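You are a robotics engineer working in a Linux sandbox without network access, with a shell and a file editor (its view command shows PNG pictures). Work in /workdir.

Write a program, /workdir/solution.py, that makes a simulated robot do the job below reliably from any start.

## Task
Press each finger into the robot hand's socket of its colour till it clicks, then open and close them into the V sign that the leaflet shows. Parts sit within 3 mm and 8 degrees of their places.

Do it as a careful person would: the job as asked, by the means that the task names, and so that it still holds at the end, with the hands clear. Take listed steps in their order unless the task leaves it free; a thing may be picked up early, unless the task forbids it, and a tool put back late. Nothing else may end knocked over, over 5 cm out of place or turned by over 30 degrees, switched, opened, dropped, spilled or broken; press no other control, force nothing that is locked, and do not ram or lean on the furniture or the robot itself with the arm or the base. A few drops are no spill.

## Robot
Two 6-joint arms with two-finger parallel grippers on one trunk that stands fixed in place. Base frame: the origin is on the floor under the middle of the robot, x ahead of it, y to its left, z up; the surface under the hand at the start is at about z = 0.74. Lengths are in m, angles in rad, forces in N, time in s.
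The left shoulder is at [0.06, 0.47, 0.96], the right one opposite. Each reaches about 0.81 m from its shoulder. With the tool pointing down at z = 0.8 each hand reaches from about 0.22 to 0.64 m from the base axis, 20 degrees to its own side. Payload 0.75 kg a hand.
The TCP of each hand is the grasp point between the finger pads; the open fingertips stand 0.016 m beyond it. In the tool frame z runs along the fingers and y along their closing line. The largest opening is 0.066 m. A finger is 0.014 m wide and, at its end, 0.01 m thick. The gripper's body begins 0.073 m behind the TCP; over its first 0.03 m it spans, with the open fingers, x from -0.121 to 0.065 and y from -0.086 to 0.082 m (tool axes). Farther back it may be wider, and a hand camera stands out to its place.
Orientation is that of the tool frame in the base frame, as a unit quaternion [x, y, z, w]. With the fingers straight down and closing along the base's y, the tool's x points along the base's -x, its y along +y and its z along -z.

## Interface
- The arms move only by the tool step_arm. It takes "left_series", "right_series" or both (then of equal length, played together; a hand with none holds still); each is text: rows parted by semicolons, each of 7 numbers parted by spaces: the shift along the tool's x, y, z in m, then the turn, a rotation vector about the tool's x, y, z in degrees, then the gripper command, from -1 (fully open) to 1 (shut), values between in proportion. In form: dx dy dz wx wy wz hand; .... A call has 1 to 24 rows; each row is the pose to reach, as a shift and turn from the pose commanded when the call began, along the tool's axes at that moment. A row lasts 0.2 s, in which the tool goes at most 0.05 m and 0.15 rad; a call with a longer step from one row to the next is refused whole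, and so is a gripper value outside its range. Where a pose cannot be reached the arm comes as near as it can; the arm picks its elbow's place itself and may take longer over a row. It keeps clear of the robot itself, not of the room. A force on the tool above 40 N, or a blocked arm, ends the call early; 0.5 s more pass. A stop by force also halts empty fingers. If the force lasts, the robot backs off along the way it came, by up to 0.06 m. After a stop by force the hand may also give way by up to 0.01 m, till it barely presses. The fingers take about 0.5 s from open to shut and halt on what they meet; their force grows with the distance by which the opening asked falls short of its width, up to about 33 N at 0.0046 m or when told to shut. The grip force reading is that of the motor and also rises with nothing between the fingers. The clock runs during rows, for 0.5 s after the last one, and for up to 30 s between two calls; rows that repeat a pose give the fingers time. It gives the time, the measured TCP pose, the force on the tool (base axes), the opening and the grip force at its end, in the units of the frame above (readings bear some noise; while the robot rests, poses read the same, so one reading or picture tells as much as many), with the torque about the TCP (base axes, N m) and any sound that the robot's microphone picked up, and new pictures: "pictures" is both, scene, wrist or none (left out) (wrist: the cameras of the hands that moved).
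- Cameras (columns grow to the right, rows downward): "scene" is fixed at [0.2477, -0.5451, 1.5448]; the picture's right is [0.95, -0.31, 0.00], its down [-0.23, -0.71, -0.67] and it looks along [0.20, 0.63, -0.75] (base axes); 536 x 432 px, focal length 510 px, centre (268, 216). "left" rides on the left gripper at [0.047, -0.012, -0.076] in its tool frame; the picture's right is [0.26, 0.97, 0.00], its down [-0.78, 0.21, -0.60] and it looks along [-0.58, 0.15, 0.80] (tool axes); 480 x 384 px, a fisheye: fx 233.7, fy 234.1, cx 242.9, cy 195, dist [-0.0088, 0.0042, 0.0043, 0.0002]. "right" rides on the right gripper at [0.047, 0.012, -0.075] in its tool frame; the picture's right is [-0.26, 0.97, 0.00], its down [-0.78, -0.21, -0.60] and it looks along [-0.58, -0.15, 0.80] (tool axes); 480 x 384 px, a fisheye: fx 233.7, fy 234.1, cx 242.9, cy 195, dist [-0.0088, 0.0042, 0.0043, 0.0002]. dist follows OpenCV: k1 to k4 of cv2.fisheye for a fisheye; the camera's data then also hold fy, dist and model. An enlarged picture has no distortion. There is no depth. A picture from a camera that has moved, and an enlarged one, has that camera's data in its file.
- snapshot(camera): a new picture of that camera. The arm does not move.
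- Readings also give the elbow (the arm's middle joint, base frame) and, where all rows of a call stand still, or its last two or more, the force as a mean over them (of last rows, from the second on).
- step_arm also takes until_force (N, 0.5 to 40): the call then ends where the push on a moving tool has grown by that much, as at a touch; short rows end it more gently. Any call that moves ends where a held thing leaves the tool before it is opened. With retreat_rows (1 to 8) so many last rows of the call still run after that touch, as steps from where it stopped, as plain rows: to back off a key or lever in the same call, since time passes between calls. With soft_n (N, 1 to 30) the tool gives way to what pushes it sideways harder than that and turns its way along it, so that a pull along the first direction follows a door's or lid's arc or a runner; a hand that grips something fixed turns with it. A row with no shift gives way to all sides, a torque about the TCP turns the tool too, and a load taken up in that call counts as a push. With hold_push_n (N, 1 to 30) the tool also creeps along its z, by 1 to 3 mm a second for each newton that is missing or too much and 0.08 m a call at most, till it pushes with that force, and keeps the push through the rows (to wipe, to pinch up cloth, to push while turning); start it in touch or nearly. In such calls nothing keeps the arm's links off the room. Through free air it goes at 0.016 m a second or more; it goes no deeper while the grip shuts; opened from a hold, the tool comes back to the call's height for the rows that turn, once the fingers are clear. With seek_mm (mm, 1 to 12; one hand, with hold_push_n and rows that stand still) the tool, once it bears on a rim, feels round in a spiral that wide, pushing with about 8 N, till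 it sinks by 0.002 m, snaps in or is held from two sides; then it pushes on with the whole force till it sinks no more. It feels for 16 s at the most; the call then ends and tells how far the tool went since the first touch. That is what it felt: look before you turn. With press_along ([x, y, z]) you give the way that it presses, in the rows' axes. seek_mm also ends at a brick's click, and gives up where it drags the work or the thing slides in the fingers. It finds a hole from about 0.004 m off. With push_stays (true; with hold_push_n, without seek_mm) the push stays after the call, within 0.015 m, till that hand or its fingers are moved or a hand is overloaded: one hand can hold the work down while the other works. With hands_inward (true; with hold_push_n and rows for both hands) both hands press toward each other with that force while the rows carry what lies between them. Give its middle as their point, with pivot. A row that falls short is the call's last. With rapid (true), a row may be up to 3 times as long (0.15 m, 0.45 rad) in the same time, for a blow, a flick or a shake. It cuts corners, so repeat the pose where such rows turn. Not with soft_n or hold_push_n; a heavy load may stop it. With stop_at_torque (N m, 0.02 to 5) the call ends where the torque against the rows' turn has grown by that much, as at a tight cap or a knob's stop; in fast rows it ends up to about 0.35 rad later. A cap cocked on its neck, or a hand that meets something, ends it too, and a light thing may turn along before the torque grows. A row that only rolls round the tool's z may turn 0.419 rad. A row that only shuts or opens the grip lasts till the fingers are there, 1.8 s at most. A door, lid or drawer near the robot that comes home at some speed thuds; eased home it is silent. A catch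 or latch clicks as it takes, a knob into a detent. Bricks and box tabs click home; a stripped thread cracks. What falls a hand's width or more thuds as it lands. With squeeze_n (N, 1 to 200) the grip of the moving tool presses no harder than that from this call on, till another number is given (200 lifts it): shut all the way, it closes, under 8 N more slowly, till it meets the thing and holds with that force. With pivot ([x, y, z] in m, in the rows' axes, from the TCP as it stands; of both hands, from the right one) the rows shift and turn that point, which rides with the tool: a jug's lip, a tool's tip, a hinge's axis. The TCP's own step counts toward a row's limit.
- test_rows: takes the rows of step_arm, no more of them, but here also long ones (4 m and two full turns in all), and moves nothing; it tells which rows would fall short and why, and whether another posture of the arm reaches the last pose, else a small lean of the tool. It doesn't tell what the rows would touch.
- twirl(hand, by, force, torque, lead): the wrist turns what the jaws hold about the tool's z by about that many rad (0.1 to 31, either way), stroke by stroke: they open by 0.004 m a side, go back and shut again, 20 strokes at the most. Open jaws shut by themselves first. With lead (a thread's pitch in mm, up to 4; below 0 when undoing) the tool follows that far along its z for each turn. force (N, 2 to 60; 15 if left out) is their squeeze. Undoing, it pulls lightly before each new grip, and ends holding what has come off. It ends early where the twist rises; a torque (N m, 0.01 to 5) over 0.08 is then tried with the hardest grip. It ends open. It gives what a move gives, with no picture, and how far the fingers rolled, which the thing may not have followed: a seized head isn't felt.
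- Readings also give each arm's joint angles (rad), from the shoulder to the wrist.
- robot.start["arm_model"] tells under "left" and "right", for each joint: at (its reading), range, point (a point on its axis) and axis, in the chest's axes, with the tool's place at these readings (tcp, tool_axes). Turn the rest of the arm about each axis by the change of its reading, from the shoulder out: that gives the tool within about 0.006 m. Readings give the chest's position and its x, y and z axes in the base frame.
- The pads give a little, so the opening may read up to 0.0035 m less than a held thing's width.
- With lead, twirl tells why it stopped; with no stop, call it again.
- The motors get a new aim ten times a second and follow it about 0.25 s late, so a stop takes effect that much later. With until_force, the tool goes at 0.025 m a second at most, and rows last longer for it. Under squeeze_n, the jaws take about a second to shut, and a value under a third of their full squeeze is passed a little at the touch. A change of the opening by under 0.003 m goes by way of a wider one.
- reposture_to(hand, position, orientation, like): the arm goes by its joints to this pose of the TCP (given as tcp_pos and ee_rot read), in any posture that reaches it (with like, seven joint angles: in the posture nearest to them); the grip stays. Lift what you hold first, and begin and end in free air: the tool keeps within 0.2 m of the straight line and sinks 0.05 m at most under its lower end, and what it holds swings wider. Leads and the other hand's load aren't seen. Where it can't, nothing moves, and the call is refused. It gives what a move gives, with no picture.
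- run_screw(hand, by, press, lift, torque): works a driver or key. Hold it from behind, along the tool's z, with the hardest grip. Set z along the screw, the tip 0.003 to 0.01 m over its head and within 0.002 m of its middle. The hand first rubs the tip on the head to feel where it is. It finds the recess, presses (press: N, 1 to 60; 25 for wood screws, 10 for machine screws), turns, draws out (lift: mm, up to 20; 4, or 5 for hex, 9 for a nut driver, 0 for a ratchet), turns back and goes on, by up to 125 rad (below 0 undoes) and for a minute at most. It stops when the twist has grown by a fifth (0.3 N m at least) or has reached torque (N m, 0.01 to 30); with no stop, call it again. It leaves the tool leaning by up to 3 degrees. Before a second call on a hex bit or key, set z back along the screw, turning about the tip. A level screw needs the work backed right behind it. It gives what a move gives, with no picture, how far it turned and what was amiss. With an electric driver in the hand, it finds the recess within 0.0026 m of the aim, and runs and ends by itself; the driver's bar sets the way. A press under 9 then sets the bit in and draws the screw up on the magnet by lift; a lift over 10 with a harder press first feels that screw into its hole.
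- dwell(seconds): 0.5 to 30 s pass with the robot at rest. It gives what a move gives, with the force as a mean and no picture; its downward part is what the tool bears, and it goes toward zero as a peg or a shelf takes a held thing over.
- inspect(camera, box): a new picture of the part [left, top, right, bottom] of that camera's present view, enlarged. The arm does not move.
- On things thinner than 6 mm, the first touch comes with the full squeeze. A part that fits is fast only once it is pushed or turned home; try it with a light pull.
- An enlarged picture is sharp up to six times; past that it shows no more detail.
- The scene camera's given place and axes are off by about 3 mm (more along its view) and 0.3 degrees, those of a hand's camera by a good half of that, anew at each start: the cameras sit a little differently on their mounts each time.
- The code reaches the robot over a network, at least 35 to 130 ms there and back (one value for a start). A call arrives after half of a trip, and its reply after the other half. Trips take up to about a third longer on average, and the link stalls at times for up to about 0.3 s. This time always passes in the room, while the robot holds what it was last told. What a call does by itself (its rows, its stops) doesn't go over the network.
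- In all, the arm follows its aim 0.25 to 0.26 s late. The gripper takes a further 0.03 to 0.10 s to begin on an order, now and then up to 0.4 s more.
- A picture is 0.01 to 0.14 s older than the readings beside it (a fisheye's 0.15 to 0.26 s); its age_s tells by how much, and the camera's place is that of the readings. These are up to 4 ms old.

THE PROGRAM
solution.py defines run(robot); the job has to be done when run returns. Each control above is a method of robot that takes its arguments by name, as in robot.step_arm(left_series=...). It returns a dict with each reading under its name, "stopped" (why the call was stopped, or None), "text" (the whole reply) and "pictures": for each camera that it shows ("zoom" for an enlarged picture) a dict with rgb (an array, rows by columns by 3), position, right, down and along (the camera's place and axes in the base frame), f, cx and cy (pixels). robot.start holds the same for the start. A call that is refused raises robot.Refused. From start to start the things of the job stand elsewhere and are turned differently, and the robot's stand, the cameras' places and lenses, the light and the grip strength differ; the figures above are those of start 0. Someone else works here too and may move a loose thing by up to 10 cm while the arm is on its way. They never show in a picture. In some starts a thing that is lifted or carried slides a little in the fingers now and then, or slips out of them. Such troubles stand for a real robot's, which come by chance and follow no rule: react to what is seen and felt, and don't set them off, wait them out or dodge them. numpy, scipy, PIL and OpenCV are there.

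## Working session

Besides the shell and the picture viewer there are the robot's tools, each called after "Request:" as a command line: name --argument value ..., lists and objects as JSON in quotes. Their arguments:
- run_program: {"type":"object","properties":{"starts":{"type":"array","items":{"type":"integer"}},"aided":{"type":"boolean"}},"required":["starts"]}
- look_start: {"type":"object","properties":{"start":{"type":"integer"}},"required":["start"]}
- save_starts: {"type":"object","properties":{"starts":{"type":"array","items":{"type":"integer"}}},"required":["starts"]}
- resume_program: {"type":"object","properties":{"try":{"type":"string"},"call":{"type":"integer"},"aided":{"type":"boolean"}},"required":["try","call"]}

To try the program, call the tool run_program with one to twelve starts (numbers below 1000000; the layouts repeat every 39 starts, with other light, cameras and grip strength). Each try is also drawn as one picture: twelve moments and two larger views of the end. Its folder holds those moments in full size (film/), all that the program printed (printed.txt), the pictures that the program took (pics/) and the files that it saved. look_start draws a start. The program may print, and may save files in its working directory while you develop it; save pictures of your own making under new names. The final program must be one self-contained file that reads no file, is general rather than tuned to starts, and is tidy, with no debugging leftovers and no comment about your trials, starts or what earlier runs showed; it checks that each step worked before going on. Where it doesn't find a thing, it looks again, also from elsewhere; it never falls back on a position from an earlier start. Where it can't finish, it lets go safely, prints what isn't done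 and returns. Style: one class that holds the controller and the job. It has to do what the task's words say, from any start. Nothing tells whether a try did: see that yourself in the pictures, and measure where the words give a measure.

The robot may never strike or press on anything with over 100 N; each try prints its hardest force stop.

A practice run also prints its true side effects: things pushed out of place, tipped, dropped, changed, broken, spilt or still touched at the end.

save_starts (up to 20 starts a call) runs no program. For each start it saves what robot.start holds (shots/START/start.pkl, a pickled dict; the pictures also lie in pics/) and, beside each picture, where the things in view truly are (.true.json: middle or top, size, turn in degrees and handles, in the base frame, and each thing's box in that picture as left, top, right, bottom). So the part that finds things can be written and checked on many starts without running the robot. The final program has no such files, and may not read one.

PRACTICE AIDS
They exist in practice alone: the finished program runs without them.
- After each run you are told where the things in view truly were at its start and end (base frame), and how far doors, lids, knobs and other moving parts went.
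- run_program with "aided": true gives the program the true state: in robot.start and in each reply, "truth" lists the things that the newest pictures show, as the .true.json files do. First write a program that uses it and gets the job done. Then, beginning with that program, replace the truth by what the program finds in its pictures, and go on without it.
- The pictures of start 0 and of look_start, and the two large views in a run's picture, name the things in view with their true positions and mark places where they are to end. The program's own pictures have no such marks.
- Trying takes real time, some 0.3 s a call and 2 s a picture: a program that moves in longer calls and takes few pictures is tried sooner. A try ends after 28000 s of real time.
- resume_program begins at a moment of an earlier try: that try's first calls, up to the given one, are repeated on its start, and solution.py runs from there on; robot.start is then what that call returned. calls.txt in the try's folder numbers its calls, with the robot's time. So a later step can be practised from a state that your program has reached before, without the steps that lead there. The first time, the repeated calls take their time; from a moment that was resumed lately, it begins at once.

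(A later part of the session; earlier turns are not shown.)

```bash
cd /workdir; cat src/d_vision.py src/e_arm.py
```

```text
# ---------------------------------------------------------------- matching shapes to pictures

GREY = np.ones(3) / 3
TINTS = {RED: (1, -0.5, -0.5), ORANGE: (1, -0.15, -0.85), YELLOW: (0.55, 0.45, -1), GREEN: (-0.65, 1, -0.35),
         BLUE: (-0.8, -0.2, 1)}
CHANNELS = np.array([TINTS.get(tone, GREY) for tone in range(9)], np.float32)


def camera_pose(picture):
    u, _, vt = np.linalg.svd(np.column_stack([picture["right"], picture["down"], picture["along"]]))
    T = shift(*picture["position"])
    T[:3, :3] = u @ vt
    return T


def project(picture, points):
    """Pixel positions of points given in the camera's frame."""
    flat, depth = points[..., :2], points[..., 2:]
    if picture.get("model") == "fisheye":
        angle = np.arctan2(np.linalg.norm(flat, axis=-1, keepdims=True), depth)
        ideal = unit(flat) * angle * np.polyval([*picture["dist"][::-1], 1], angle ** 2)
    else:
        ideal = flat / np.maximum(depth, 1e-4)
    return ideal * [picture["f"], picture.get("fy", picture["f"])] + [picture["cx"] - 0.5, picture["cy"] - 0.5]


def first_hit(scene, rays, skip=None, grow=None):
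    """Range and tone of the first solid that each unit ray from the camera meets. scene: (body, pose) pairs."""
    reach, tone = np.full(len(rays), np.inf), np.full(len(rays), UNKNOWN)
    for b, (thing, T) in enumerate(scene):
        eye, local = inv(T)[:3, 3], rays @ T[:3, :3]
        margin = grow[b] if grow else 0.0
        for i, s in enumerate(thing.solids):
            to = s.middle - eye
            near = to @ to - (local @ to) ** 2 < (s.radius + 2 * margin) ** 2
            if skip is not None:
                near &= (skip[0] != b) | (skip[1] != i)
            near = np.flatnonzero(near)
            rate = local[near] @ s.planes[:, :3].T
            t = (margin - s.planes[:, :3] @ eye - s.planes[:, 3]) / np.where(np.abs(rate) < 1e-9, 1e-9, rate)
            enter = np.where(rate < 0, t, -np.inf).max(1, initial=-np.inf)
            leave = np.where(rate >= 0, t, np.inf).min(1, initial=np.inf)
            hit = (enter < leave) & (leave > 0) & (enter < reach[near])
            reach[near[hit]], tone[near[hit]] = enter[hit], s.tone
    return reach, tone


def visible_edges(picture, scene, blockers=(), most=900):
    """Samples of the scene's edges that the picture should show, each with the contrast to expect across it."""
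    rows = []
    for b, (thing, T) in enumerate(scene):
        view = unit(inv(T)[:3, 3] - thing.point)
        f1, f2 = (thing.n1 * view).sum(1), (thing.n2 * view).sum(1)
        rim = (f1 * f2 < 0) & ~thing.drawn
        crease = thing.sharp & ~thing.drawn & (np.minimum(f1, f2) > 0.15) & ((thing.n1 * thing.n2).sum(1) < 0.8)
        i = np.flatnonzero(rim | crease | thing.drawn & (f1 > 0.2))
        outward = np.where(thing.drawn[i, None], thing.n2[i], thing.n1[i] + thing.n2[i])
        rows.append(np.c_[thing.point[i], carry(T, thing.point[i]), thing.direction[i] @ T[:3, :3].T,
                          outward @ T[:3, :3].T, thing.length[i], np.full(len(i), b), thing.owner[i], thing.inside[i],
                          thing.outside[i], rim[i], crease[i]])
    t = np.vstack(rows)
    pixel = project(picture, t[:, 3:6])
    height, width = picture["rgb"].shape[:2]
    keep = np.flatnonzero((t[:, 5] > 0.01) & (pixel > 3).all(1) & (pixel < [width - 4, height - 4]).all(1))
    keep = keep[::max(1, len(keep) // (2 * most))]
    t, pixel = t[keep], pixel[keep]
    point, link, owner = t[:, 3:6], t[:, 13].astype(int), t[:, 14].astype(int)
    inside, outside, rim, crease = t[:, 15].astype(int), t[:, 16].astype(int), t[:, 17] > 0, t[:, 18] > 0
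    ray, distance = unit(point), np.linalg.norm(point, axis=1)
    across = unit(np.cross(ray, t[:, 6:9]))
    across *= np.where((across * t[:, 9:12]).sum(1) < 0, -1, 1)[:, None]
    step = np.maximum(0.4 * MM, distance / picture["f"])[:, None]
    beyond, tone = first_hit(scene, unit(point + step * across), (link, owner))
    within, _ = first_hit(scene, unit(point - step * across), (link, owner))
    seen = within > distance - 1.0 * MM
    outside = np.where(rim, tone, np.where(crease, inside, outside))
    seen &= ~(rim & (outside == inside) & ((beyond < distance + 3 * MM) | (inside != WHITE)))
    if blockers:
        screen, _ = first_hit(blockers, ray, grow=[1.0 * MM] * len(blockers))
        seen &= screen > distance - 1.5 * MM
        outside = np.where(rim & (screen < beyond), BLACK, outside)
        seen &= (inside != BLACK) | ~np.isfinite(screen)
    tangent = project(picture, point + 0.1 * MM * t[:, 6:9]) - pixel
    normal = unit(tangent[:, ::-1] * [1, -1])
    normal *= np.where((normal * (project(picture, point + 0.1 * MM * across) - pixel)).sum(1) < 0, -1, 1)[:, None]

    tinted_in, tinted_out = np.isin(inside, list(TINTS)), np.isin(outside, list(TINTS))
    channel = np.where(tinted_in, inside, np.where(tinted_out, outside, WHITE))
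    rise = np.select([tinted_in, tinted_out, inside == outside, np.isin(inside, (BLACK, SHADE)), outside == BLACK],
                     [-1, 1, 0, 1, -1], 0)
    trust = np.select([tinted_in | tinted_out, rise != 0, outside == UNKNOWN], [2.0, 1.0, 0.6], 0.4)
    weight = trust * t[:, 12] * np.linalg.norm(tangent, axis=1) / (0.1 * MM)
    i = np.flatnonzero(seen & (weight > 0))
    return SimpleNamespace(local=t[i, :3], link=link[i], pixel=pixel[i], normal=normal[i], channel=channel[i],
                           rise=rise[i], weight=weight[i])


def gradients(picture, blur):
    """Gradient of each tone's channel; a clear step gives about 1 or more."""
    cache = picture.setdefault("gradients", {})
    if blur not in cache:
        rgb = cv2.GaussianBlur(picture["rgb"].astype(np.float32), (0, 0), blur)
        level = 0.5 * cv2.dilate(rgb.max(2), np.ones((7, 7))) + 0.25 * np.percentile(rgb, 95) + 5
        gain = (16 * np.hypot(blur, 0.8) / level)[..., None]
        cache[blur] = [cv2.Sobel(rgb, cv2.CV_32F, dx, 1 - dx, scale=1 / 8) @ CHANNELS.T * gain for dx in (1, 0)]
    return cache[blur]


def contrast(gx, gy, nx, ny, rise):
    """How well a gradient shows an edge with this normal; rise is the sign to expect, or 0 for either."""
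    over, askew = gx * nx + gy * ny, np.abs(gx * ny - gy * nx)
    return np.maximum(np.where(rise == 0, np.abs(over), over * rise) - 0.7 * askew, 0)


def nearest_edges(picture, edges, span):
    """How far along its normal each sample finds its edge, and how sure that is."""
    steps = np.linspace(-span, span, 2 * int(min(2 * span, 14)) + 1)
    at = edges.pixel[:, None] + steps[:, None] * edges.normal[:, None]
    u, v = np.clip(at, 0, np.array(picture["rgb"].shape[1::-1]) - 1.001).transpose(2, 0, 1)
    i, j, channel = v.astype(int), u.astype(int), edges.channel[:, None]
    a, b = v - i, u - j
    gx, gy = [(g[i, j, channel] * (1 - b) + g[i, j + 1, channel] * b) * (1 - a)
              + (g[i + 1, j, channel] * (1 - b) + g[i + 1, j + 1, channel] * b) * a
              for g in gradients(picture, 0.7 if span < 6 else 1.5)]
    value = contrast(gx, gy, edges.normal[:, :1], edges.normal[:, 1:], edges.rise[:, None])
    left, mid, right = value[:, :-2], value[:, 1:-1], value[:, 2:]
    strength = mid / (mid + 0.6) * (mid > left) * (mid >= right)
    i, k = np.arange(len(mid)), np.argmax(strength * np.exp(-0.8 * (steps[1:-1] / span) ** 2), 1)
    fine = 0.5 * (right - left)[i, k] / np.maximum((2 * mid - left - right)[i, k], 1e-6)
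    return steps[k + 1] + np.clip(fine, -0.5, 0.5) * (steps[1] - steps[0]), strength[i, k]


def linearised(view, edges, x):
    """Pixel positions of the edge samples at parameters x, and their derivatives."""
    def pixels(parameters):
        poses = np.array([T for _, T in view.build(parameters)])[edges.link]
        return project(view.picture, np.einsum("nij,nj->ni", poses[:, :3, :3], edges.local) + poses[:, :3, 3])

    at = pixels(x)
    return at, np.stack([pixels(x + d) - at for d in 1e-3 * np.eye(len(x))], 2) * 1e3


def guesses(view, count, stride=3):
    """The likeliest parameters, by trying many turns of the shapes at every slide across the picture."""
    chance, size = np.random.default_rng(0), view.size
    edges = visible_edges(view.picture, view.build(np.zeros(size)), view.blockers(np.zeros(size)))
    if len(edges.weight) < 10:
        return []
    total = np.cumsum(edges.weight)
    some = np.searchsorted(total, np.linspace(0, total[-1], 242)[1:-1])
    edges = SimpleNamespace(**{key: value[some] for key, value in vars(edges).items()})
    at, J = linearised(view, edges, np.zeros(size))
    mean = J.mean(0)
    slide_to_x = mean.T @ np.linalg.inv(mean @ mean.T + 1e-6 * np.eye(2))
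    reach = int(np.clip(2.8 * np.linalg.norm(mean, 2), 2 * stride, 100) / stride)
    slides = stride * (np.moveaxis(np.indices((2 * reach + 1,) * 2)[::-1], 0, 2) - reach)

    direction = np.round(np.arctan2(edges.normal[:, 1], edges.normal[:, 0]) / (np.pi / 8)).astype(int)
    kinds, kind = np.unique(np.c_[edges.channel, edges.rise, direction], axis=0, return_inverse=True)
    gx, gy = [g[::stride, ::stride] for g in gradients(view.picture, 0.75 * stride)]
    maps = np.array([contrast(gx[..., c], gy[..., c], np.cos(d * np.pi / 8), np.sin(d * np.pi / 8), r) for c, r, d in kinds])
    maps = np.pad(maps / (maps + 0.6), [(0, 0), (2 * reach,) * 2, (2 * reach,) * 2], constant_values=0.1).astype(np.float32)
    windows = np.lib.stride_tricks.sliding_window_view(maps, slides.shape[:2], (1, 2))

    def tried(x):
        x = x - slide_to_x @ mean @ x
        u, v = np.clip(np.round((at + J @ x) / stride).astype(int) + reach, 0, np.array(windows.shape[2:0:-1]) - 1).T
        slid = x + slides @ slide_to_x.T
        score = windows[kind.ravel(), v, u].mean(0) * np.exp(-0.01 * (slid ** 2).sum(2))
        return score.max(), slid.reshape(-1, size)[score.argmax()]

    trials = [tried(x) for x in chance.normal(0, 1, (250, size)) * np.linspace(0, 1.5, 250)[:, None] ** 0.3]
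    for jitter in (0.5, 0.25):
        trials = sorted(trials, key=lambda trial: -trial[0])[:12]
        trials += [tried(x + chance.normal(0, jitter, size)) for _, x in trials for _ in range(10)]
    found = []
    for _, x in sorted(trials, key=lambda trial: -trial[0]):
        if len(found) < count and all(np.linalg.norm(J @ (x - other), axis=1).mean() > 2 * stride for other in found):
            found.append(x)
    return found


def refine(view, x):
    """Moves the parameters till the shapes' edges lie on the picture's. Tells what share of the edges was found."""
    for stage, reach in enumerate((9, 9, 6, 6, 4, 3, 2.5, 2.5)):
        if stage in (0, 2, 5):
            edges = visible_edges(view.picture, view.build(x), view.blockers(x))
        if len(edges.weight) < 10:
            return SimpleNamespace(x=x, error=np.ones(len(x)), share=0.0, found=0.0, score=0.0)
        edges.pixel, J = linearised(view, edges, x)
        J = np.einsum("nij,ni->nj", J, edges.normal)
        gap, strength = nearest_edges(view.picture, edges, reach)
        move = np.zeros(len(x))
        for _ in range(4):
            w = edges.weight * strength / 8 / (1 + ((gap - J @ move) / (0.3 * reach)) ** 2) ** 2
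            H = J.T * w @ J + np.eye(len(x))
            move = np.linalg.solve(H, J.T @ (w * gap) - (stage >= 5) * x / (1 + x ** 2 / 4))
        x = x + move
    found = edges.weight @ ((np.abs(gap - J @ move) < 1.2) & (strength > 0.25))
    share = found / edges.weight.sum()
    return SimpleNamespace(x=x, error=np.sqrt(np.diag(np.linalg.inv(H))), share=share, found=found,
                           score=np.sqrt(share * found) * np.exp(-0.01 * x @ x))


def fit(view, search):
    """Fits a view's parameters, each of which is expected within about 1 of 0.

    The view has a picture, build(parameters) and blockers(parameters), which give (body, pose in the camera's
    frame) pairs: of what is to be matched, and of what may hide it.
    """
    results = [refine(view, x) for x in [np.zeros(view.size), *(guesses(view, 4) if search else [])]]
    return max(results, key=lambda result: result.score)


def camera_mount(picture, tool, opening):
    """A wrist camera's true pose in its tool's frame, from where it shows the jaws."""
    def mount(x):
        return shift(*1.7 * MM * x) @ inv(tool) @ camera_pose(picture)

    tip = body(JAW_TIP)
    result = fit(SimpleNamespace(picture=picture, build=lambda x: jaws(inv(mount(x)), opening, tip), blockers=lambda x: [], size=3), True)
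    return mount(result.x)


def in_view(lens, camera, points, blockers):
    """Which points a wrist camera at this pose has in its picture, clear of the blockers (given in its frame)."""
    points = carry(inv(camera), points)
    pixel = project(lens, points)
    inside = ((pixel > 15) & (pixel < np.array(lens["rgb"].shape[1::-1]) - 15)).all(1)
    return inside & (first_hit(blockers, unit(points))[0] > np.linalg.norm(points, axis=1))

# ---------------------------------------------------------------- arm kinematics

def arm_geometry(model, chest):
    """Link lengths, joint senses and ranges of a waist-shoulder-elbow arm with a three-axis wrist."""
    real = [0, 1, 3, 4, 5, 6]
    shoulder, elbow, wrist = np.array(model["point"])[[1, 3, 5]]
    sense = np.sign(model["axis"][0][2])
    upper = np.linalg.norm(elbow - shoulder)
    return SimpleNamespace(real=real, shoulder=shoulder + chest, upper=upper, fore=np.linalg.norm(wrist - elbow),
                           tool=np.linalg.norm(model["tcp"] - wrist), sense=np.array([sense, 1, 1, sense, 1, sense]),
                           crook=np.arccos((elbow - shoulder)[2] / upper) - model["at"][1],
                           limits=np.array(model["range"])[real])


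def links(arm, joints):
    """Poses of shoulder, elbow, wrist (before its roll) and tool."""
    q = joints * arm.sense
    shoulder = pose(Z * q[0], arm.shoulder) @ pose(Y * (q[1] + arm.crook))
    elbow = shoulder @ pose(Y * (q[2] - arm.crook), Z * arm.upper)
    wrist = elbow @ pose(Z * q[3], Z * arm.fore) @ pose(Y * q[4])
    return shoulder, elbow, wrist, wrist @ pose(Z * q[5], Z * arm.tool)


def posture(arm, T):
    """Joint angles, elbow up and wrist bent forward, that put the tool at T (one pose or an array of them)."""
    wrist = T[..., :3, 3] - arm.tool * T[..., :3, 2] - arm.shoulder
    span = np.linalg.norm(wrist, axis=-1)
    bend = np.arccos(np.clip((span ** 2 - arm.upper ** 2 - arm.fore ** 2) / (2 * arm.upper * arm.fore), -1, 1))
    lean = np.arccos(wrist[..., 2] / span) - np.arctan2(arm.fore * np.sin(bend), arm.upper + arm.fore * np.cos(bend))
    waist = np.arctan2(wrist[..., 1], wrist[..., 0])
    cw, sw, cp, sp = np.cos(waist), np.sin(waist), np.cos(lean + bend), np.sin(lean + bend)
    forearm = np.array([[cw * cp, sw * cp, -sp], [-sw, cw, 0 * cw], [cw * sp, sw * sp, cp]])
    R = np.einsum("ij...,...jk->ik...", forearm, T[..., :3, :3])
    return arm.sense * np.stack([waist, lean - arm.crook, bend + arm.crook, np.arctan2(R[1, 2], R[0, 2]),
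                                 np.arccos(np.clip(R[2, 2], -1, 1)), np.arctan2(R[2, 1], -R[2, 0])], -1)


def strain(arm, joints, spare=0.12):
    """A cost that grows toward the joints' limits, straight joints and the folded elbow, and is infinite close to them."""
    lowest = np.maximum(arm.limits[:, 0], [-np.inf, -np.inf, arm.crook + 0.2, -np.inf, 0.2, -np.inf])
    highest = np.minimum(arm.limits[:, 1], [np.inf, np.inf, 2.75, np.inf, np.inf, np.inf])
    slack = np.minimum(joints - lowest, highest - joints) - spare
    return np.where(slack.min(-1) > 0, 2 * np.exp(-np.abs(slack) / 0.2).sum(-1), np.inf)


def dead_band(arm, joints):
    """How far each joint's aim can lie below and above its angle before it moves; the shoulder's takes in the sag."""
    wrist = links(arm, joints)[2][:3, 3] - arm.shoulder
    return -0.001 * np.array([2, 7 + 72 * np.hypot(*wrist[:2]), 11, 1, 4, 1.5]), 0.001 * np.array([2, 0, 1, 1, 1.5, 1.5])


def best_way(stops, crowding):
    """Joint angles, one for each row, that lead from the first stop to the second by way of any others; or None.

    A leg costs its rows and their crowding(joints), which is worked out only for legs that promise the best way.
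    """
    def leg(a, b):
        return np.linspace(stops[a], stops[b], int(rows[a, b]) + 2)[1:]

    change = np.abs(stops[:, None] - stops)
    rows = np.maximum(change @ (0.55, 0.55, 0.42, 0.15, 0.22, 0.06) / 0.04, change.sum(2) / 0.13)
    cost, known = 1 + 1.6 * rows, set()
    for _ in range(1500):
        previous, way = dijkstra(cost, indices=1, return_predecessors=True)[1], [0]
        while way[-1] > 1 or len(way) == 1:
            way.append(previous[way[-1]])
        if way[-1] < 0:
            break
        legs = list(zip(way, way[1:]))
        if known.issuperset(legs):
            return np.vstack([leg(a, b) for a, b in legs])
        for a, b in set(legs) - known:
            total = 1 + rows[a, b]
            for joints in leg(a, b):
                total += crowding(joints) if np.isfinite(total) else 0
            cost[a, b] = cost[b, a] = total
            known.update({(a, b), (b, a)})
    return None
```

```bash
cd /workdir; cat src/f_room.py src/g_grips.py src/m_job.py
```

```text
# ---------------------------------------------------------------- keeping clear
# A box is a 4 x 4 array: its pose above, and in the last row its half sizes and the gap to keep round it.

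def boxes(*spans, gap=0.0):
    """Boxes from spans (x0, x1, y0, y1, z0, z1) in mm."""
    spans = np.array(spans, float).reshape(-1, 3, 2) * MM
    out = np.tile(np.eye(4), (len(spans), 1, 1))
    out[:, :3, 3], out[:, 3, :3], out[:, 3, 3] = spans.mean(2), np.abs(np.diff(spans)[..., 0]) / 2, gap * MM
    return out


def moved(T, group, gap=0.0):
    out = group.copy()
    out[:, :3] = T[:3, :3] @ group[:, :3]
    out[:, :3, 3] += T[:3, 3]
    out[:, 3, 3] += gap * MM
    return out


def clearance(A, B, enough=0.04):
    """The least spare distance between two groups of boxes, by separating axes; at most enough."""
    reach = [np.linalg.norm(group[:, 3, :3], axis=1) + group[:, 3, 3] for group in (A, B)]
    offset = B[None, :, :3, 3] - A[:, None, :3, 3]
    i, j = np.nonzero((offset ** 2).sum(2) < (reach[0][:, None] + reach[1] + enough) ** 2)
    if not len(i):
        return enough
    a, b, back = A[i, 3, :3], B[j, 3, :3], A[i, :3, :3].transpose(0, 2, 1)
    R, t = back @ B[j, :3, :3], back @ offset[i, j, :, None]
    size, m, n = np.abs(R), [1, 2, 0], [2, 0, 1]
    faces_a = np.abs(t[..., 0]) - a - (size * b[:, None]).sum(2)
    faces_b = np.abs((t * R).sum(1)) - b - (size * a[..., None]).sum(1)
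    edges = (np.abs(t[:, n] * R[:, m] - t[:, m] * R[:, n]) - a[:, m, None] * size[:, n] - a[:, n, None] * size[:, m]
             - b[:, None, m] * size[:, :, n] - b[:, None, n] * size[:, :, m])
    edges = np.where(size < 0.999, edges / np.sqrt(np.maximum(1 - R ** 2, 1e-6)), -np.inf)
    gaps = np.c_[faces_a, faces_b, edges.reshape(-1, 9)].max(1) - A[i, 3, 3] - B[j, 3, 3]
    return min(gaps.min(), enough)


HAND_BOXES = boxes((-50, 50, -13, 13, -60, 0), (-42, 42, -17, 17, -98, -60), (51, 77, -37, -11, -78, -62),
                   (20, 76, -36, 8, -85, -78), (-34, 34, -34, 34, -140, -98), (-76, 76, -68, 68, -156, -140))
HOLDER_BOXES = boxes((-115, 115, -17, 33, -36, 0))
WRIST_BOXES = boxes((-21, 21, -86, 86, -98, -73), (-32, 32, -86, 86, -106, -96), (28, 65, -24, 24, -100, -73),
                    (-121, -68, -28, 28, -130, -76), (-70, 28, -24, 24, -130, -104), (-38, 38, -38, 38, -220, -130), gap=3)
JAW_BOXES = boxes(*[(-half, half, 0, thick, back, front) for front, back, half, thick in (
    (16, 11, 7.5, 10), (11, 5, 9.5, 10.5), (5, -2, 12, 12), (-2, -9, 14.5, 14), (-9, -17, 17.5, 16), (-17, -26, 20.5, 19.5),
    (-26, -38, 25, 24), (-38, -73, 28, 27))])


def jaw_boxes(opening):
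    return np.concatenate([moved(T, JAW_BOXES) for _, T in jaws(np.eye(4), opening)])


@functools.cache
def gripper_boxes(opening):
    return np.concatenate([jaw_boxes(opening), WRIST_BOXES])


def arm_boxes(arm, joints, carried):
    """The arm's links, with boxes that ride on its tool."""
    shoulder, elbow, _, tool = links(arm, joints)
    return np.concatenate([moved(tool, carried), moved(shoulder, LINK_BOXES), moved(elbow, LINK_BOXES)])


LINK_BOXES = boxes((-38, 38, -38, 38, -20, 320), gap=10)


def finger_boxes(name, T, bends):
    """One group of boxes for the base and one for each segment."""
    shape = FINGERS[name]
    groups = [np.concatenate([boxes((-8, 8, -8.9, 8.9, 0, 8.7), (-5.8, 5.8, -4.5, 4.5, -14, 0)),
                              moved(shape.hinge, boxes((-9.2, 9.2, -8.2, 8.2, -9, 7)))])]
    groups += [boxes((-9.2, 9.2, -8.2, 8.2, 9, length / MM + 7)) for length in shape.lengths[:-1]]
    groups.append(boxes((-8.8, 8.8, -8.3, 8.3, 9, shape.lengths[-1] / MM - 3)))
    return [moved(S, group) for S, group in zip(segments(name, T, bends), groups)]


# ---------------------------------------------------------------- ways to hold and to push a finger

SHUT, HELD, OPEN, WIDE = 0.0, 15 * MM, 29 * MM, 66 * MM
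BITE = inv(JAW_MIDDLE) @ shift(z=-8 * MM)
DOWN = spin(Y, 180)
CLOSED, SLACK = 86, 4.5
SIGN = {"red": (1, 1), "yellow": (1, 1), "blue": (CLOSED, CLOSED), "green": (CLOSED, CLOSED), "orange": (CLOSED,)}


def backed(T, *distances):
    """Tool poses drawn back along the tool by these distances in mm."""
    return [T @ shift(z=-d * MM) for d in distances]


def grips(name, bends):
    """The tool poses, in a finger's frame, at which the jaws can close on it."""
    shape, parts = FINGERS[name], segments(name, np.eye(4), bends)
    last = len(shape.lengths)
    spots = [("knuckle", 0, shape.hinge, X, 0.0), ("collar", 0, shift(z=7 * MM), Y, 1.0)]
    for axis in (X, Y):
        spots.append(("end", last, parts[last] @ shift(z=shape.lengths[-1] - 9 * MM), axis, 0.6 + 0.2 * axis[1]))
        spots.append(("shaft", 1, parts[1] @ shift(z=21 * MM), axis, 0.6 + 0.2 * axis[1]))
    if last > 1:
        spots.append(("knuckle", 1, parts[1] @ shift(z=shape.lengths[0]), X, 0.3))
    else:
        spots.append(("top", 1, parts[1] @ shift(z=shape.lengths[0] - 6 * MM) @ spin(X, 5), X, 1.2))
    own, found = np.concatenate(finger_boxes(name, np.eye(4), bends)), []
    for (kind, part, spot, axis, cost), tilt in itertools.product(spots, range(0, 360, 10)):
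        for flip in (0, 180):
            T = spot @ spin(axis, tilt) @ spin(Z, flip + 90 * axis[0]) @ DOWN @ BITE
            if clearance(moved(T, gripper_boxes(19.5 * MM)), own, MM) > 0.1 * MM and all(
                    clearance(moved(B, gripper_boxes(OPEN)), own, 3 * MM) > 2 * MM for B in backed(T, 15, 35)):
                found.append(SimpleNamespace(T=T, tilt=tilt, kind=kind, part=part, sideways=axis[0] > 0, cost=cost + np.linalg.norm(spot[:3, 3]) / 0.05))
    return found


def squeeze_between(A, B):
    """A cost for how close two grippers come when one takes a finger over from the other; infinite if too close."""
    if A[:3, 2] @ B[:3, 2] > 0.75 or np.linalg.norm(A[:3, 3] - B[:3, 3]) < 20 * MM:
        return np.inf
    gap = 15 * MM
    for a, b in [(0, 0), (0, 25), (25, 0), (0, 60), (60, 0)]:
        gap = clearance(moved(*backed(A, a), gripper_boxes(OPEN)), moved(*backed(B, b), gripper_boxes(OPEN)), gap)
        if gap < 5 * MM:
            return np.inf
    return 12 * MM / gap - 0.8


def tool_turns(tilts, sides, rolls):
    """Tool orientations that lean from straight down by these angles, to so many sides and with so many rolls."""
    return np.array([spin(Z, side) @ spin(Y, tilt) @ spin(Z, roll - side) @ DOWN for tilt in tilts
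                     for side in range(0, 360, 360 // sides if tilt else 360) for roll in range(0, 360, 360 // rolls)])


MEETINGS = (np.array([shift(*at) for at in itertools.product(
    (0.33, 0.38, 0.43), (-0.12, -0.06, 0, 0.06, 0.12), (0.92, 0.98, 1.04, 1.1))])[:, None]
    @ tool_turns((0, 25, 50, 75), 12, 12)).reshape(-1, 4, 4)
PUSH_TURNS = tool_turns((0, 10, 20, 32, 45, 60, 75), 18, 18)


def pinches(name, bends, goal, part):
    """A family of strokes that hold the far end of a segment from its sides and take the hinges to the goal.

    at(angles) gives the tool's pose for each stroke in the hand's frame.
    """
    shape = FINGERS[name]
    along = shape.lengths[part - 1] - (9 * MM if part == len(shape.lengths) else 0)
    tilt, lean, flip, ahead, follow = np.array(list(itertools.product(
        range(-40, 91, 10), (0, -10, 10, -20, 20), (90, 270), (0, 4), (0, 0.15, 0.3, 0.45)))).T
    turns = np.array([spin(X, a) @ spin(Y, b) @ shift(y=-d * MM) @ spin(Z, c) @ DOWN @ BITE @ shift(z=-MM)
                      for a, b, c, d in zip(tilt, lean, flip, ahead)])

    def at(angles):
        back = np.tile(np.eye(4), (len(turns), 1, 1))
        back[:, :3, :3] = Rotation.from_euler("x", follow * sum((angles - bends)[:part]) - sum(angles[:part]), True).as_matrix()
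        return segments(name, shape.socket, angles)[part] @ shift(z=along) @ back @ turns

    return SimpleNamespace(at=at, goal=goal, part=part, away=None, opening=np.full(len(turns), OPEN),
                           levers=along * DEG * (np.arange(len(bends)) == part - 1),
                           cost=(lean / 12) ** 2 + np.abs(tilt) / 200 + 0.5 * (0.45 - follow) + ahead / 8)


def pushes(name, bends, goal, part, short):
    """A family of strokes that push a segment, short mm from its far end, with the shut jaws or with one open jaw."""
    shape, sense = FINGERS[name], np.sign(sum((goal - bends)[:part]))
    tips = np.array([[[x, y, z] for y in ys for x, z in ((7, 16), (-7, 16), (10, 8), (-10, 8))]
                     for ys in ((-10, 10), (33, 43), (-43, -33))]) * MM + JAW_MIDDLE[:3, 3]

    def face(angles):
        return segments(name, shape.socket, angles)[part] @ shift(0, sense * 8.3 * MM, shape.lengths[part - 1] - short * MM)

    turns = PUSH_TURNS[PUSH_TURNS[:, :3, 2] @ face(goal)[:3, 1] * sense < 0.2]
    turn, tip, aside = [index.ravel() for index in np.meshgrid(np.arange(len(turns)), np.arange(3), (0, -5, 5))]
    turns, corners = turns[turn], np.einsum("nij,nkj->nki", turns[turn, :3, :3], tips[tip])

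    def at(angles):
        surface, T = face(angles), turns.copy()
        normal = sense * surface[:3, 1]
        height = corners @ normal
        lowest = height.min(1, keepdims=True)
        share = np.exp((lowest - height) / (1.5 * MM))
        touch = np.einsum("nk,nki->ni", share / share.sum(1, keepdims=True), corners)
        T[:, :3, 3] = (surface[:3, 3] + np.outer(aside * MM, surface[:3, 0]) - touch
                       + (touch @ normal - lowest[:, 0])[:, None] * normal)
        return T

    return SimpleNamespace(at=at, goal=goal, part=part, away=lambda angles: sense * face(angles)[:3, 1],
                           opening=np.where(tip, WIDE, SHUT),
                           levers=DEG * np.array([max(sum(shape.lengths[k:part]) - short * MM, 0) for k in range(len(bends))]),
                           cost=np.abs(aside) / 10 + np.arccos(-turns[:, 2, 2]) + 0.2 * (tip > 0) + short / 30)


def stand_off(family, angles):
    """The tool poses that lead away from a stroke's touch: just clear of the finger, then farther back."""
    T = family.at(angles)
    if family.away:
        T = shift(*8 * MM * family.away(angles)) @ T
    return backed(T, 0, 24)


def strokes(name, bends):
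    """Families of strokes that take a seated finger nearer to the sign, in lists from first choice to last.

    Between straight neighbours there is no room for the jaws, so a tip is curled and uncurled with the finger
    leaning half forward.
    """
    def pinch(part, *goals):
        return [pinches(name, bends, np.array(goal, float), part) for goal in goals]

    def push(part, shorts, *goals):
        return [pushes(name, bends, np.array(goal, float), part, short) for goal in goals for short in shorts]

    goal = SIGN[name]
    if len(bends) == 1:
        return [push(1, (12, 22, 32), goal), pinch(1, goal)]
    base, tip = bends
    if goal[1] < CLOSED and tip < 20:
        return [push(2, (10, 20), goal)]
    if goal[1] == CLOSED and abs(tip - CLOSED) < SLACK:
        return [push(1, (3,), (CLOSED, tip)), pinch(1, (CLOSED, tip))]
    if base < 25:
        return [push(2, (10,), (45, tip)) if tip < 45 else push(1, (3,), (45, tip))]
    if goal[1] == CLOSED:
        return [pinch(2, *[(lean, CLOSED) for lean in (30, 40, 50)]), pinch(1, (45, tip)) * int(base > 60)]
    return [pinch(1, (45, tip), (55, tip))] if base > 65 else [pinch(2, (45, 10), (60, 10))]


# ---------------------------------------------------------------- the job

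TABLE = 0.74
PASS = 2.0
ROOMY = 18 * MM
FOUND, CLEAR = 0.45, 0.7
SLIPPED, GRIPPED = ((1.5, 6, 1.5), (3, 1, 3), 3), ((0.7, 1.5, 0.7), (0.8, 0.5, 0.8), 1.5)
SEATED = (0.3, 0.2, 5)
SIDES = ("left", "right")
OTHER = {"left": "right", "right": "left"}
PARKED = {"left": shift(0.3, 0.45, 1.1) @ DOWN, "right": shift(0.3, -0.45, 1.1) @ DOWN}
STANDS = {"hand": (HAND, HAND_BOXES, 156 * MM), "holder": (HOLDER, HOLDER_BOXES, 36 * MM)}
BELIEF = {"left": slice(0, 6), "right": slice(6, 12), "hand": slice(12, 15), "holder": slice(15, 18)}


class Setback(Exception):
    """A step did not work out."""


def cheapest(options, judge, count=1, leeway=0.0):
    """The count options with the least total of their own cost and judge(option), or within a leeway of the least."""
    found = []
    for option in sorted(options, key=lambda o: o.cost):
        if not np.isfinite(option.cost) or len(found) >= count and option.cost + leeway > found[count - 1].total:
            break
        option.total = option.cost + judge(option)
        if np.isfinite(option.total):
            found = sorted(found + [option], key=lambda o: o.total)
    return found[:count]


class Job:
    def __init__(self, robot):
        self.robot, self.now = robot, robot.start
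        self.arms = {side: arm_geometry(self.now["arm_model"][side], np.array(self.now["chest position"])) for side in SIDES}
        self.lead = {side: np.zeros(6) for side in SIDES}
        self.opening = {side: WIDE for side in SIDES}
        self.frames = {name: np.eye(4) for name in ("table", *SIDES)}
        self.fingers = {}
        self.room = None
        self.belief = np.zeros(18)
        self.doubt = np.diag([0.8, 0.8, 0.8, 3, 2, 4] * 2 + [1] * 6) ** 2 * DEG ** 2
        self.lenses = self.now["pictures"]
        self.mounts = {side: camera_mount(self.lenses[side], self.reading(side), self.now[side + "_grip_width"]) for side in SIDES}
        self.heard, self.clicked = [], set()
        self.chance = np.random.default_rng(0)
```

```bash
cd /workdir; cat src/p_plan.py src/q_moves.py
```

```text
    # ------------------------------------------------------------ what is where

    def reading(self, side):
        return pose(Rotation.from_quat(self.now[side + "_ee_rot"]).as_rotvec(), self.now[side + "_tcp_pos"])

    def joints(self, side):
        """An arm's joint angles: those of its motors and the errors learned so far."""
        return posture(self.arms[side], self.reading(side)) + self.belief[BELIEF[side]]

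    def tool(self, side):
        return links(self.arms[side], self.joints(side))[-1]

    def upright(self, name, belief):
        x, y, turn = belief[BELIEF[name]]
        return pose(Z * turn, (x, y, TABLE + STANDS[name][2]))

    def believe(self, name, T, millimetres, degrees):
        """Takes a stand's place afresh, with how far that may be off."""
        part = BELIEF[name]
        self.belief[part] = *T[:2, 3], heading(T) * DEG
        self.doubt[part], self.doubt[:, part] = 0, 0
        self.doubt[part, part] = np.diag([millimetres * MM, millimetres * MM, degrees * DEG]) ** 2
        self.frames[name] = self.upright(name, self.belief)

    def learn(self, side, name, focus):
        """A Kalman step on the arm's joint errors and a stand's place, from where the arm's camera has just seen it."""
        def surprise(belief):
            expected = inv(links(arm, motors + belief[BELIEF[side]])[-1]) @ self.upright(name, belief)
            return np.r_[carry(seen, point) - carry(expected, point), turn_of(seen @ inv(expected))]

        arm, motors = self.arms[side], posture(self.arms[side], self.reading(side))
        seen, point = inv(self.tool(side)) @ self.frames[name], carry(inv(self.frames[name]), focus)
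        part, belief, noise = BELIEF[name], self.belief, np.diag([2.5 * MM] * 3 + [0.8 * DEG] * 3) ** 2
        self.doubt[part, part] += np.diag([1.5 * MM, 1.5 * MM, 0.5 * DEG]) ** 2
        for _ in range(4):
            H = np.array([surprise(belief) - surprise(belief + d) for d in 1e-5 * np.eye(18)]).T * 1e5
            news, weigh = surprise(belief) + H @ (belief - self.belief), np.linalg.inv(H @ self.doubt @ H.T + noise)
            if news @ weigh @ news > 25:
                self.doubt[part, part] += np.diag([10 * MM, 10 * MM, 4 * DEG]) ** 2
            else:
                belief = self.belief + self.doubt @ H.T @ weigh @ news
        if belief is not self.belief:
            self.belief, self.doubt = belief, self.doubt - self.doubt @ H.T @ weigh @ H @ self.doubt
        self.level()
        self.frames[name] = self.tool(side) @ seen

    def frame(self, name):
        """The pose of a stand, the table or an arm's tool, as the latest look has corrected it."""
        return self.frames[name] @ self.tool(name) if name in SIDES else self.frames[name]

    def place_of(self, name):
        return self.frame(self.fingers[name].on) @ self.fingers[name].T

    def fence_in(self):
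        """Keeps the arms off the robot's base, the table, what lies beside the work and the leaflets behind it."""
        corners = np.array(list(itertools.product((-1, 1), (-1, 1), (0,))))
        xy = np.vstack([carry(self.frames["hand"], corners * [0.07, 0.062, 0]),
                        carry(self.frames["holder"], corners * [0.115, 0.025, 0] + [0, 0.008, 0])]) / MM
        right, left = xy[:, 1].min() - 70, xy[:, 1].max() + 70
        leaflet = moved(shift(xy[:, 0].max() * MM + 0.01, 0, TABLE) @ spin(Y, 17), boxes((0, 300, -900, 900, 0, 300)))
        self.room = np.concatenate([leaflet, moved(shift(z=TABLE), boxes(
            (0, 900, -900, 900, -100, 0), (-300, 180, -900, 900, 0, 88),
            (230, 900, left, 900, 0, 80), (230, 900, -900, right, 0, 90)))])

    def level(self):
        """Drops the corrections of the latest looks, which hold only near the pose that they were taken from."""
        self.frames.update({name: self.upright(name, self.belief) for name in STANDS})
        self.frames.update({side: np.eye(4) for side in SIDES})

    def carried(self, side):
        """Boxes of a gripper and the finger that it holds, in its tool's frame."""
        load = [group for name, f in self.fingers.items() if f.on == side for group in finger_boxes(name, f.T, f.bends)]
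        return np.concatenate([gripper_boxes(HELD if load else self.opening[side]), *load])

    def arm_room(self, side, gap):
        return moved(self.frames[side], arm_boxes(self.arms[side], self.joints(side), self.carried(side)), gap)

    def obstacles(self, without=None, near=(), gap=8):
        """Boxes of all that stands on the table. Things get a gap in mm, unless a camera has them near."""
        groups = [self.room] + [moved(self.frames[name], shape, gap * (name not in near)) for name, (_, shape, _) in STANDS.items()]
        for name, f in self.fingers.items():
            if name != without and f.on not in SIDES:
                groups.append(moved(self.frame(f.on), np.concatenate(finger_boxes(name, f.T, f.bends)), gap * (f.on not in near)))
        return np.concatenate(groups)

    # ------------------------------------------------------------ planning

    def effort(self, side, poses):
        """The arm's strain over runs of tool poses (... x steps x 4 x 4); infinite where it can't go through them."""
        joints = posture(self.arms[side], np.asarray(poses))
        jumps = np.abs(np.diff(joints, axis=-2)).max((-1, -2), initial=0) > 1.2
        return np.where(jumps, np.inf, strain(self.arms[side], joints).max(-1))

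    def tightness(self, side, stages, obstacles):
        """A cost for how close the arm comes to obstacles in stages of (tool pose, boxes on the tool)."""
        arm, gap = self.arms[side], 20 * MM
        for T, carried in stages:
            gap = clearance(arm_boxes(arm, posture(arm, T), carried), obstacles, gap)
            if gap < 1.5 * MM:
                return np.inf
        return 6 * MM / gap - 0.3

    def blindness(self, side, T, opening, points, focus):
        """A cost for how little of these points, and most of those near the focus, an arm's camera would see."""
        mount, weight = self.mounts[side], 1 / (1 + ((points - focus) ** 2).sum(1) / 0.05 ** 2)
        seen = weight @ in_view(self.lenses[side], T @ mount, points, jaws(inv(mount), opening)) / weight.sum()
        return max(0.5 / seen - 0.8, 0) if seen > 0.15 else np.inf

    def rate(self, side, choices, stages, obstacles):
        """The grips with which an arm gets through stages(grip), a list of (tool pose, opening), best first."""
        options = [SimpleNamespace(side=side, grip=grip, stages=stages(grip)) for grip in choices]
        for option in options:
            option.cost = option.grip.cost / 2 + self.effort(side, [T for T, _ in option.stages])
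        return cheapest(options, lambda o: self.tightness(side, [(T, gripper_boxes(w)) for T, w in o.stages], obstacles), 200)

    def picks(self, name, side, choices):
        """Ways to take a finger from where it is."""
        def stages(grip):
            T = self.place_of(name) @ grip.T
            return [*[(B, OPEN) for B in backed(T, 0, 26)], *[(shift(z=up) @ T, HELD) for up in (0, 0.026)]]

        return self.rate(side, choices, stages, self.obstacles(name, near=[self.fingers[name].on]))

    def places(self, name, side, choices):
        """Ways to set a finger into its socket."""
        def stages(grip):
            T = self.frames["hand"] @ FINGERS[name].socket @ grip.T
            return [*[(B, OPEN) for B in backed(T, 0, 24)], *[(shift(z=up) @ T, HELD) for up in (0, 0.02, 0.04)]]

        options = self.rate(side, choices, stages, self.obstacles(name, near=["hand"]))
        points, seat = carry(self.frames["hand"], HAND.point[::25]), (self.frames["hand"] @ FINGERS[name].socket)[:3, 3]
        for option in options:
            option.total += 0.5 * (1 + option.stages[0][0][2, 2]) + self.blindness(side, *option.stages[-2], points, seat)
        return sorted((o for o in options if np.isfinite(o.total)), key=lambda o: o.total)

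    def meeting(self, give, take):
        """Where a finger can pass from one arm's grip to the other's, or None."""
        def judge(option):
            A, B = [arm_boxes(self.arms[o.side], posture(self.arms[o.side], option.T @ o.grip.T), gripper_boxes(OPEN))
                    for o in (give, take)]
            if min(clearance(A[-2:], B), clearance(A, B[-2:])) < 0.02:
                return np.inf
            return sum(self.tightness(o.side, [(T, gripper_boxes(OPEN)) for T in backed(option.T @ o.grip.T, 0, 70)], obstacles)
                       for o in (give, take))

        obstacles, places = self.obstacles(gap=35), MEETINGS @ inv(take.grip.T)
        cost = sum(self.effort(o.side, np.stack(backed(places @ o.grip.T, 0, 70), 1)) for o in (give, take))
        cost += np.linalg.norm(MEETINGS[:, :3, 3] - [0.38, 0, 0.98], axis=1) / 0.3
        best = cheapest([SimpleNamespace(T=places[i], cost=cost[i]) for i in np.argsort(cost)[:200]], judge)
        return best[0] if best else None

    def fetch_plan(self, name, starts, choices):
        """The cheapest chain of grips from one of the starts into the socket, passing from arm to arm as needed."""
        def judge(pair):
            cost = squeeze_between(pair.start.grip.T, pair.next.grip.T)
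            pair.meeting = self.meeting(pair.start, pair.next) if np.isfinite(cost) else None
            return cost + max(pair.meeting.total - 1, 0) if pair.meeting else np.inf

        plans = [SimpleNamespace(start=start, next=None, total=start.total + place.total)
                 for start in starts for place in self.places(name, start.side, [start.grip])]
        ends = []
        for passes in (1, 2, 3):
            limit = min((plan.total for plan in plans), default=np.inf)
            if limit < PASS * passes + 2:
                break
            if passes == 1:
                ends = [place for side in SIDES for place in self.places(name, side, choices)]
            else:
                ends = [SimpleNamespace(side=side, grip=grip, total=grip.cost / 2 + PASS + best.total, next=best.end)
                        for side in SIDES for grip in choices if grip.tilt % 30 == 0
                        for best in cheapest([SimpleNamespace(end=end, cost=end.total) for end in ends if end.side != side],
                                             lambda o: squeeze_between(grip.T, o.end.grip.T))]
            pairs = [SimpleNamespace(start=start, next=end, cost=start.total + PASS + end.total)
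                     for start in starts for end in ends if start.side != end.side]
            plans += cheapest([pair for pair in pairs if pair.cost < limit], judge)
        return min(plans, key=lambda plan: plan.total, default=None)

    def stroke_plan(self, name, families):
        """The best stroke of these families on a seated finger, with the arm to make it."""
        hand, bends = self.frames["hand"], self.fingers[name].bends
        obstacles, points = self.obstacles(name, near=["hand"]), carry(hand, HAND.point[::25])

        def judge(option):
            family, poses = option.family, option.poses
            if any(clearance(moved(poses[k], WRIST_BOXES), obstacles, 2 * MM) < 1.5 * MM for k in (4, 1)):
                return np.inf
            carried = gripper_boxes(option.opening)
            for k, (T, parts) in enumerate(zip(poses, family.parts)):
                touching = 1 < k < 6
                if clearance(moved(T, carried), np.concatenate(parts), 3 * MM) < (-3 if touching and family.away else 2) * MM:
                    return np.inf
                if touching and not family.away and clearance(
                        moved(T, gripper_boxes(HELD)), np.concatenate(parts[:family.part]), 3 * MM) < 1.5 * MM:
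                    return np.inf
            cost = self.tightness(option.side, [(T, carried) for T in poses], obstacles)
            if np.isfinite(cost):
                cost += self.blindness(option.side, poses[0], option.opening, points, poses[2][:3, 3])
                cost += self.blindness(option.side, poses[5], min(option.opening, WIDE if family.away else HELD), family.points, poses[5][:3, 3])
            return cost

        options = []
        for family in families:
            path = np.linspace(bends, family.goal, 4)
            poses = hand @ np.stack([*stand_off(family, bends)[::-1], *map(family.at, path), *stand_off(family, family.goal)], 1)
            family.parts = [finger_boxes(name, hand @ FINGERS[name].socket, path[k]) for k in (0, 0, 0, 1, 2, 3, 3, 3)]
            family.points = np.vstack([carry(T, part.point[::20]) for part, T in zip(
                FINGERS[name].bodies, segments(name, hand @ FINGERS[name].socket, family.goal))][1:])
            for side in SIDES:
                cost = family.cost + self.effort(side, poses)
                options += [SimpleNamespace(side=side, family=family, index=i, poses=poses[i], opening=family.opening[i],
                                            cost=cost[i]) for i in np.flatnonzero(np.isfinite(cost))]
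        return next(iter(cheapest(options, judge, leeway=0.8)), None)

    # ------------------------------------------------------------ moving

    def send(self, side, aims, **options):
        """Sends an arm's motors through these joint aims, one a row."""
        arm, grip = self.arms[side], np.clip(1 - 2 * self.opening[side] / WIDE, -1, 1)
        aimed = {s: self.joints(s) + self.lead[s] for s in SIDES}
        first, *poses = [links(arm, aim - self.belief[BELIEF[side]])[-1] for aim in (aimed[side], *aims)]
        rows = [(*D[:3, 3], *turn_of(D) / DEG, grip) for D in inv(first) @ np.array(poses)]
        series = "; ".join(" ".join("%.5f" % value for value in row) for row in rows)
        self.now = self.robot.step_arm(**{side + "_series": series}, **options)
        short = self.now["stopped"] or "out of reach" in self.now["text"]
        aimed[side] = self.joints(side) if short else aims[-1]
        self.lead = {s: aimed[s] - self.joints(s) for s in SIDES}
        self.heard += [line for line in self.now["text"].splitlines() if line.startswith("heard")]
        if short:
            raise Setback("the %s arm %s" % (side, "met something" if self.now["stopped"] else "fell short"))

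    def follow(self, side, path, **options):
        """Takes an arm along a path of joint angles, with its aim ahead by what friction and sag hold back."""
        arm = self.arms[side]
        for i in range(0, len(path), 20):
            at, aims = self.joints(side), []
            lead = self.lead[side] = np.clip(self.lead[side], *dead_band(arm, at))
            for joints in path[i:i + 20]:
                lead, at = np.clip(lead + 8 * (joints - at), *dead_band(arm, joints)), joints
                aims.append(joints + lead)
            self.send(side, aims + aims[-1:], **options)

    def go(self, side, poses, step=12 * MM, tolerance=None, **options):
        """Moves the tool in straight lines through these poses, and tries again till it is within a tolerance of the last."""
        for _ in range(4 if tolerance else 1):
            path = [between(A, B, t) for A, B in zip([self.tool(side), *poses], poses)
                    for n in [1 + int(max(np.array(apart(A, B)) / (step, 4 * step)))] for t in np.arange(1, n + 1) / n]
            joints = posture(self.arms[side], np.array([self.tool(side), *path]))
            if np.abs(np.diff(joints, axis=0)).max() > 0.6 or np.isinf(strain(self.arms[side], joints[-1], spare=0)):
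                raise Setback("the %s arm can't reach" % side)
            self.follow(side, joints[1:], **options)
            poses = poses[-1:]
            if tolerance and apart(self.tool(side), poses[0])[0] < tolerance:
                break

    def jaws_to(self, side, opening, squeeze=200):
        self.opening[side] = opening
        self.send(side, [self.joints(side) + self.lead[side]] * 2, squeeze_n=squeeze)

    def way_out(self, side, T, carried, obstacles):
        """Tool poses that lead from T to open space, mostly backward and up."""
        def gap(P):
            joints = posture(arm, P)
            return clearance(arm_boxes(arm, joints, carried), obstacles) if np.isfinite(strain(arm, joints, 0.06)) else -np.inf

        arm, way = self.arms[side], []
        back = -T[:3, 2]
        moves = [10 * MM * unit(ahead + aside) for ahead in (back, Z) for aside in (0, X, -X, Y, -Y, Z)] + [-10 * MM * X]
        while gap(T) < ROOMY and len(way) < 16:
            T = max((shift(*move) @ T for move in moves), key=lambda P: gap(P) + 0.15 * (P - T)[:3, 3] @ (back + Z))
            way.append(T)
        return way

    def travel(self, side, T):
        """Takes an arm through open space to a pose, on a short way that keeps well clear."""
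        def crowding(joints):
            gap = clearance(arm_boxes(arm, joints, carried), obstacles, 0.06)
            return 3 * (1 - gap / 0.06) ** 2 if gap > least and links(arm, joints)[-1][0, 3] > nearest else np.inf

        arm, carried = self.arms[side], self.carried(side)
        obstacles = np.concatenate([self.obstacles(), self.arm_room(OTHER[side], 20)])
        poses = np.array([self.tool(side), T])
        ends = posture(arm, poses)
        least = min(ROOMY, *(clearance(arm_boxes(arm, end, carried), obstacles) for end in ends)) - 4 * MM
        nearest = min(0.32, *poses[:, 0, 3]) - 0.01
        stops = list(ends)
        for size in np.linspace(0.02, 0.3, 600):
            shares = self.chance.choice([0, 1, self.chance.random()]) + size * self.chance.normal(0, 0.5, 6)
            aside = size * (self.chance.normal(0, 0.5, 3) + Z * self.chance.random())
            joints = posture(arm, shift(*aside) @ links(arm, ends[0] + shares * (ends[1] - ends[0]))[-1])
            if np.isfinite(strain(arm, joints, 0.06)) and np.isfinite(crowding(joints)):
                stops.append(joints)
        path = best_way(np.array(stops), crowding)
        if path is None:
            raise Setback("no free way for the %s arm" % side)
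        self.follow(side, path)

    def withdraw(self, side):
        """Takes an arm from close to things out into open space."""
        obstacles = np.concatenate([self.obstacles(gap=0), self.arm_room(OTHER[side], 0)])
        way = self.way_out(side, self.tool(side), self.carried(side), obstacles)
        if way:
            self.go(side, way, 20 * MM)

    def park(self, side):
        if apart(self.tool(side), PARKED[side])[0] > 0.03:
            self.travel(side, PARKED[side])
```

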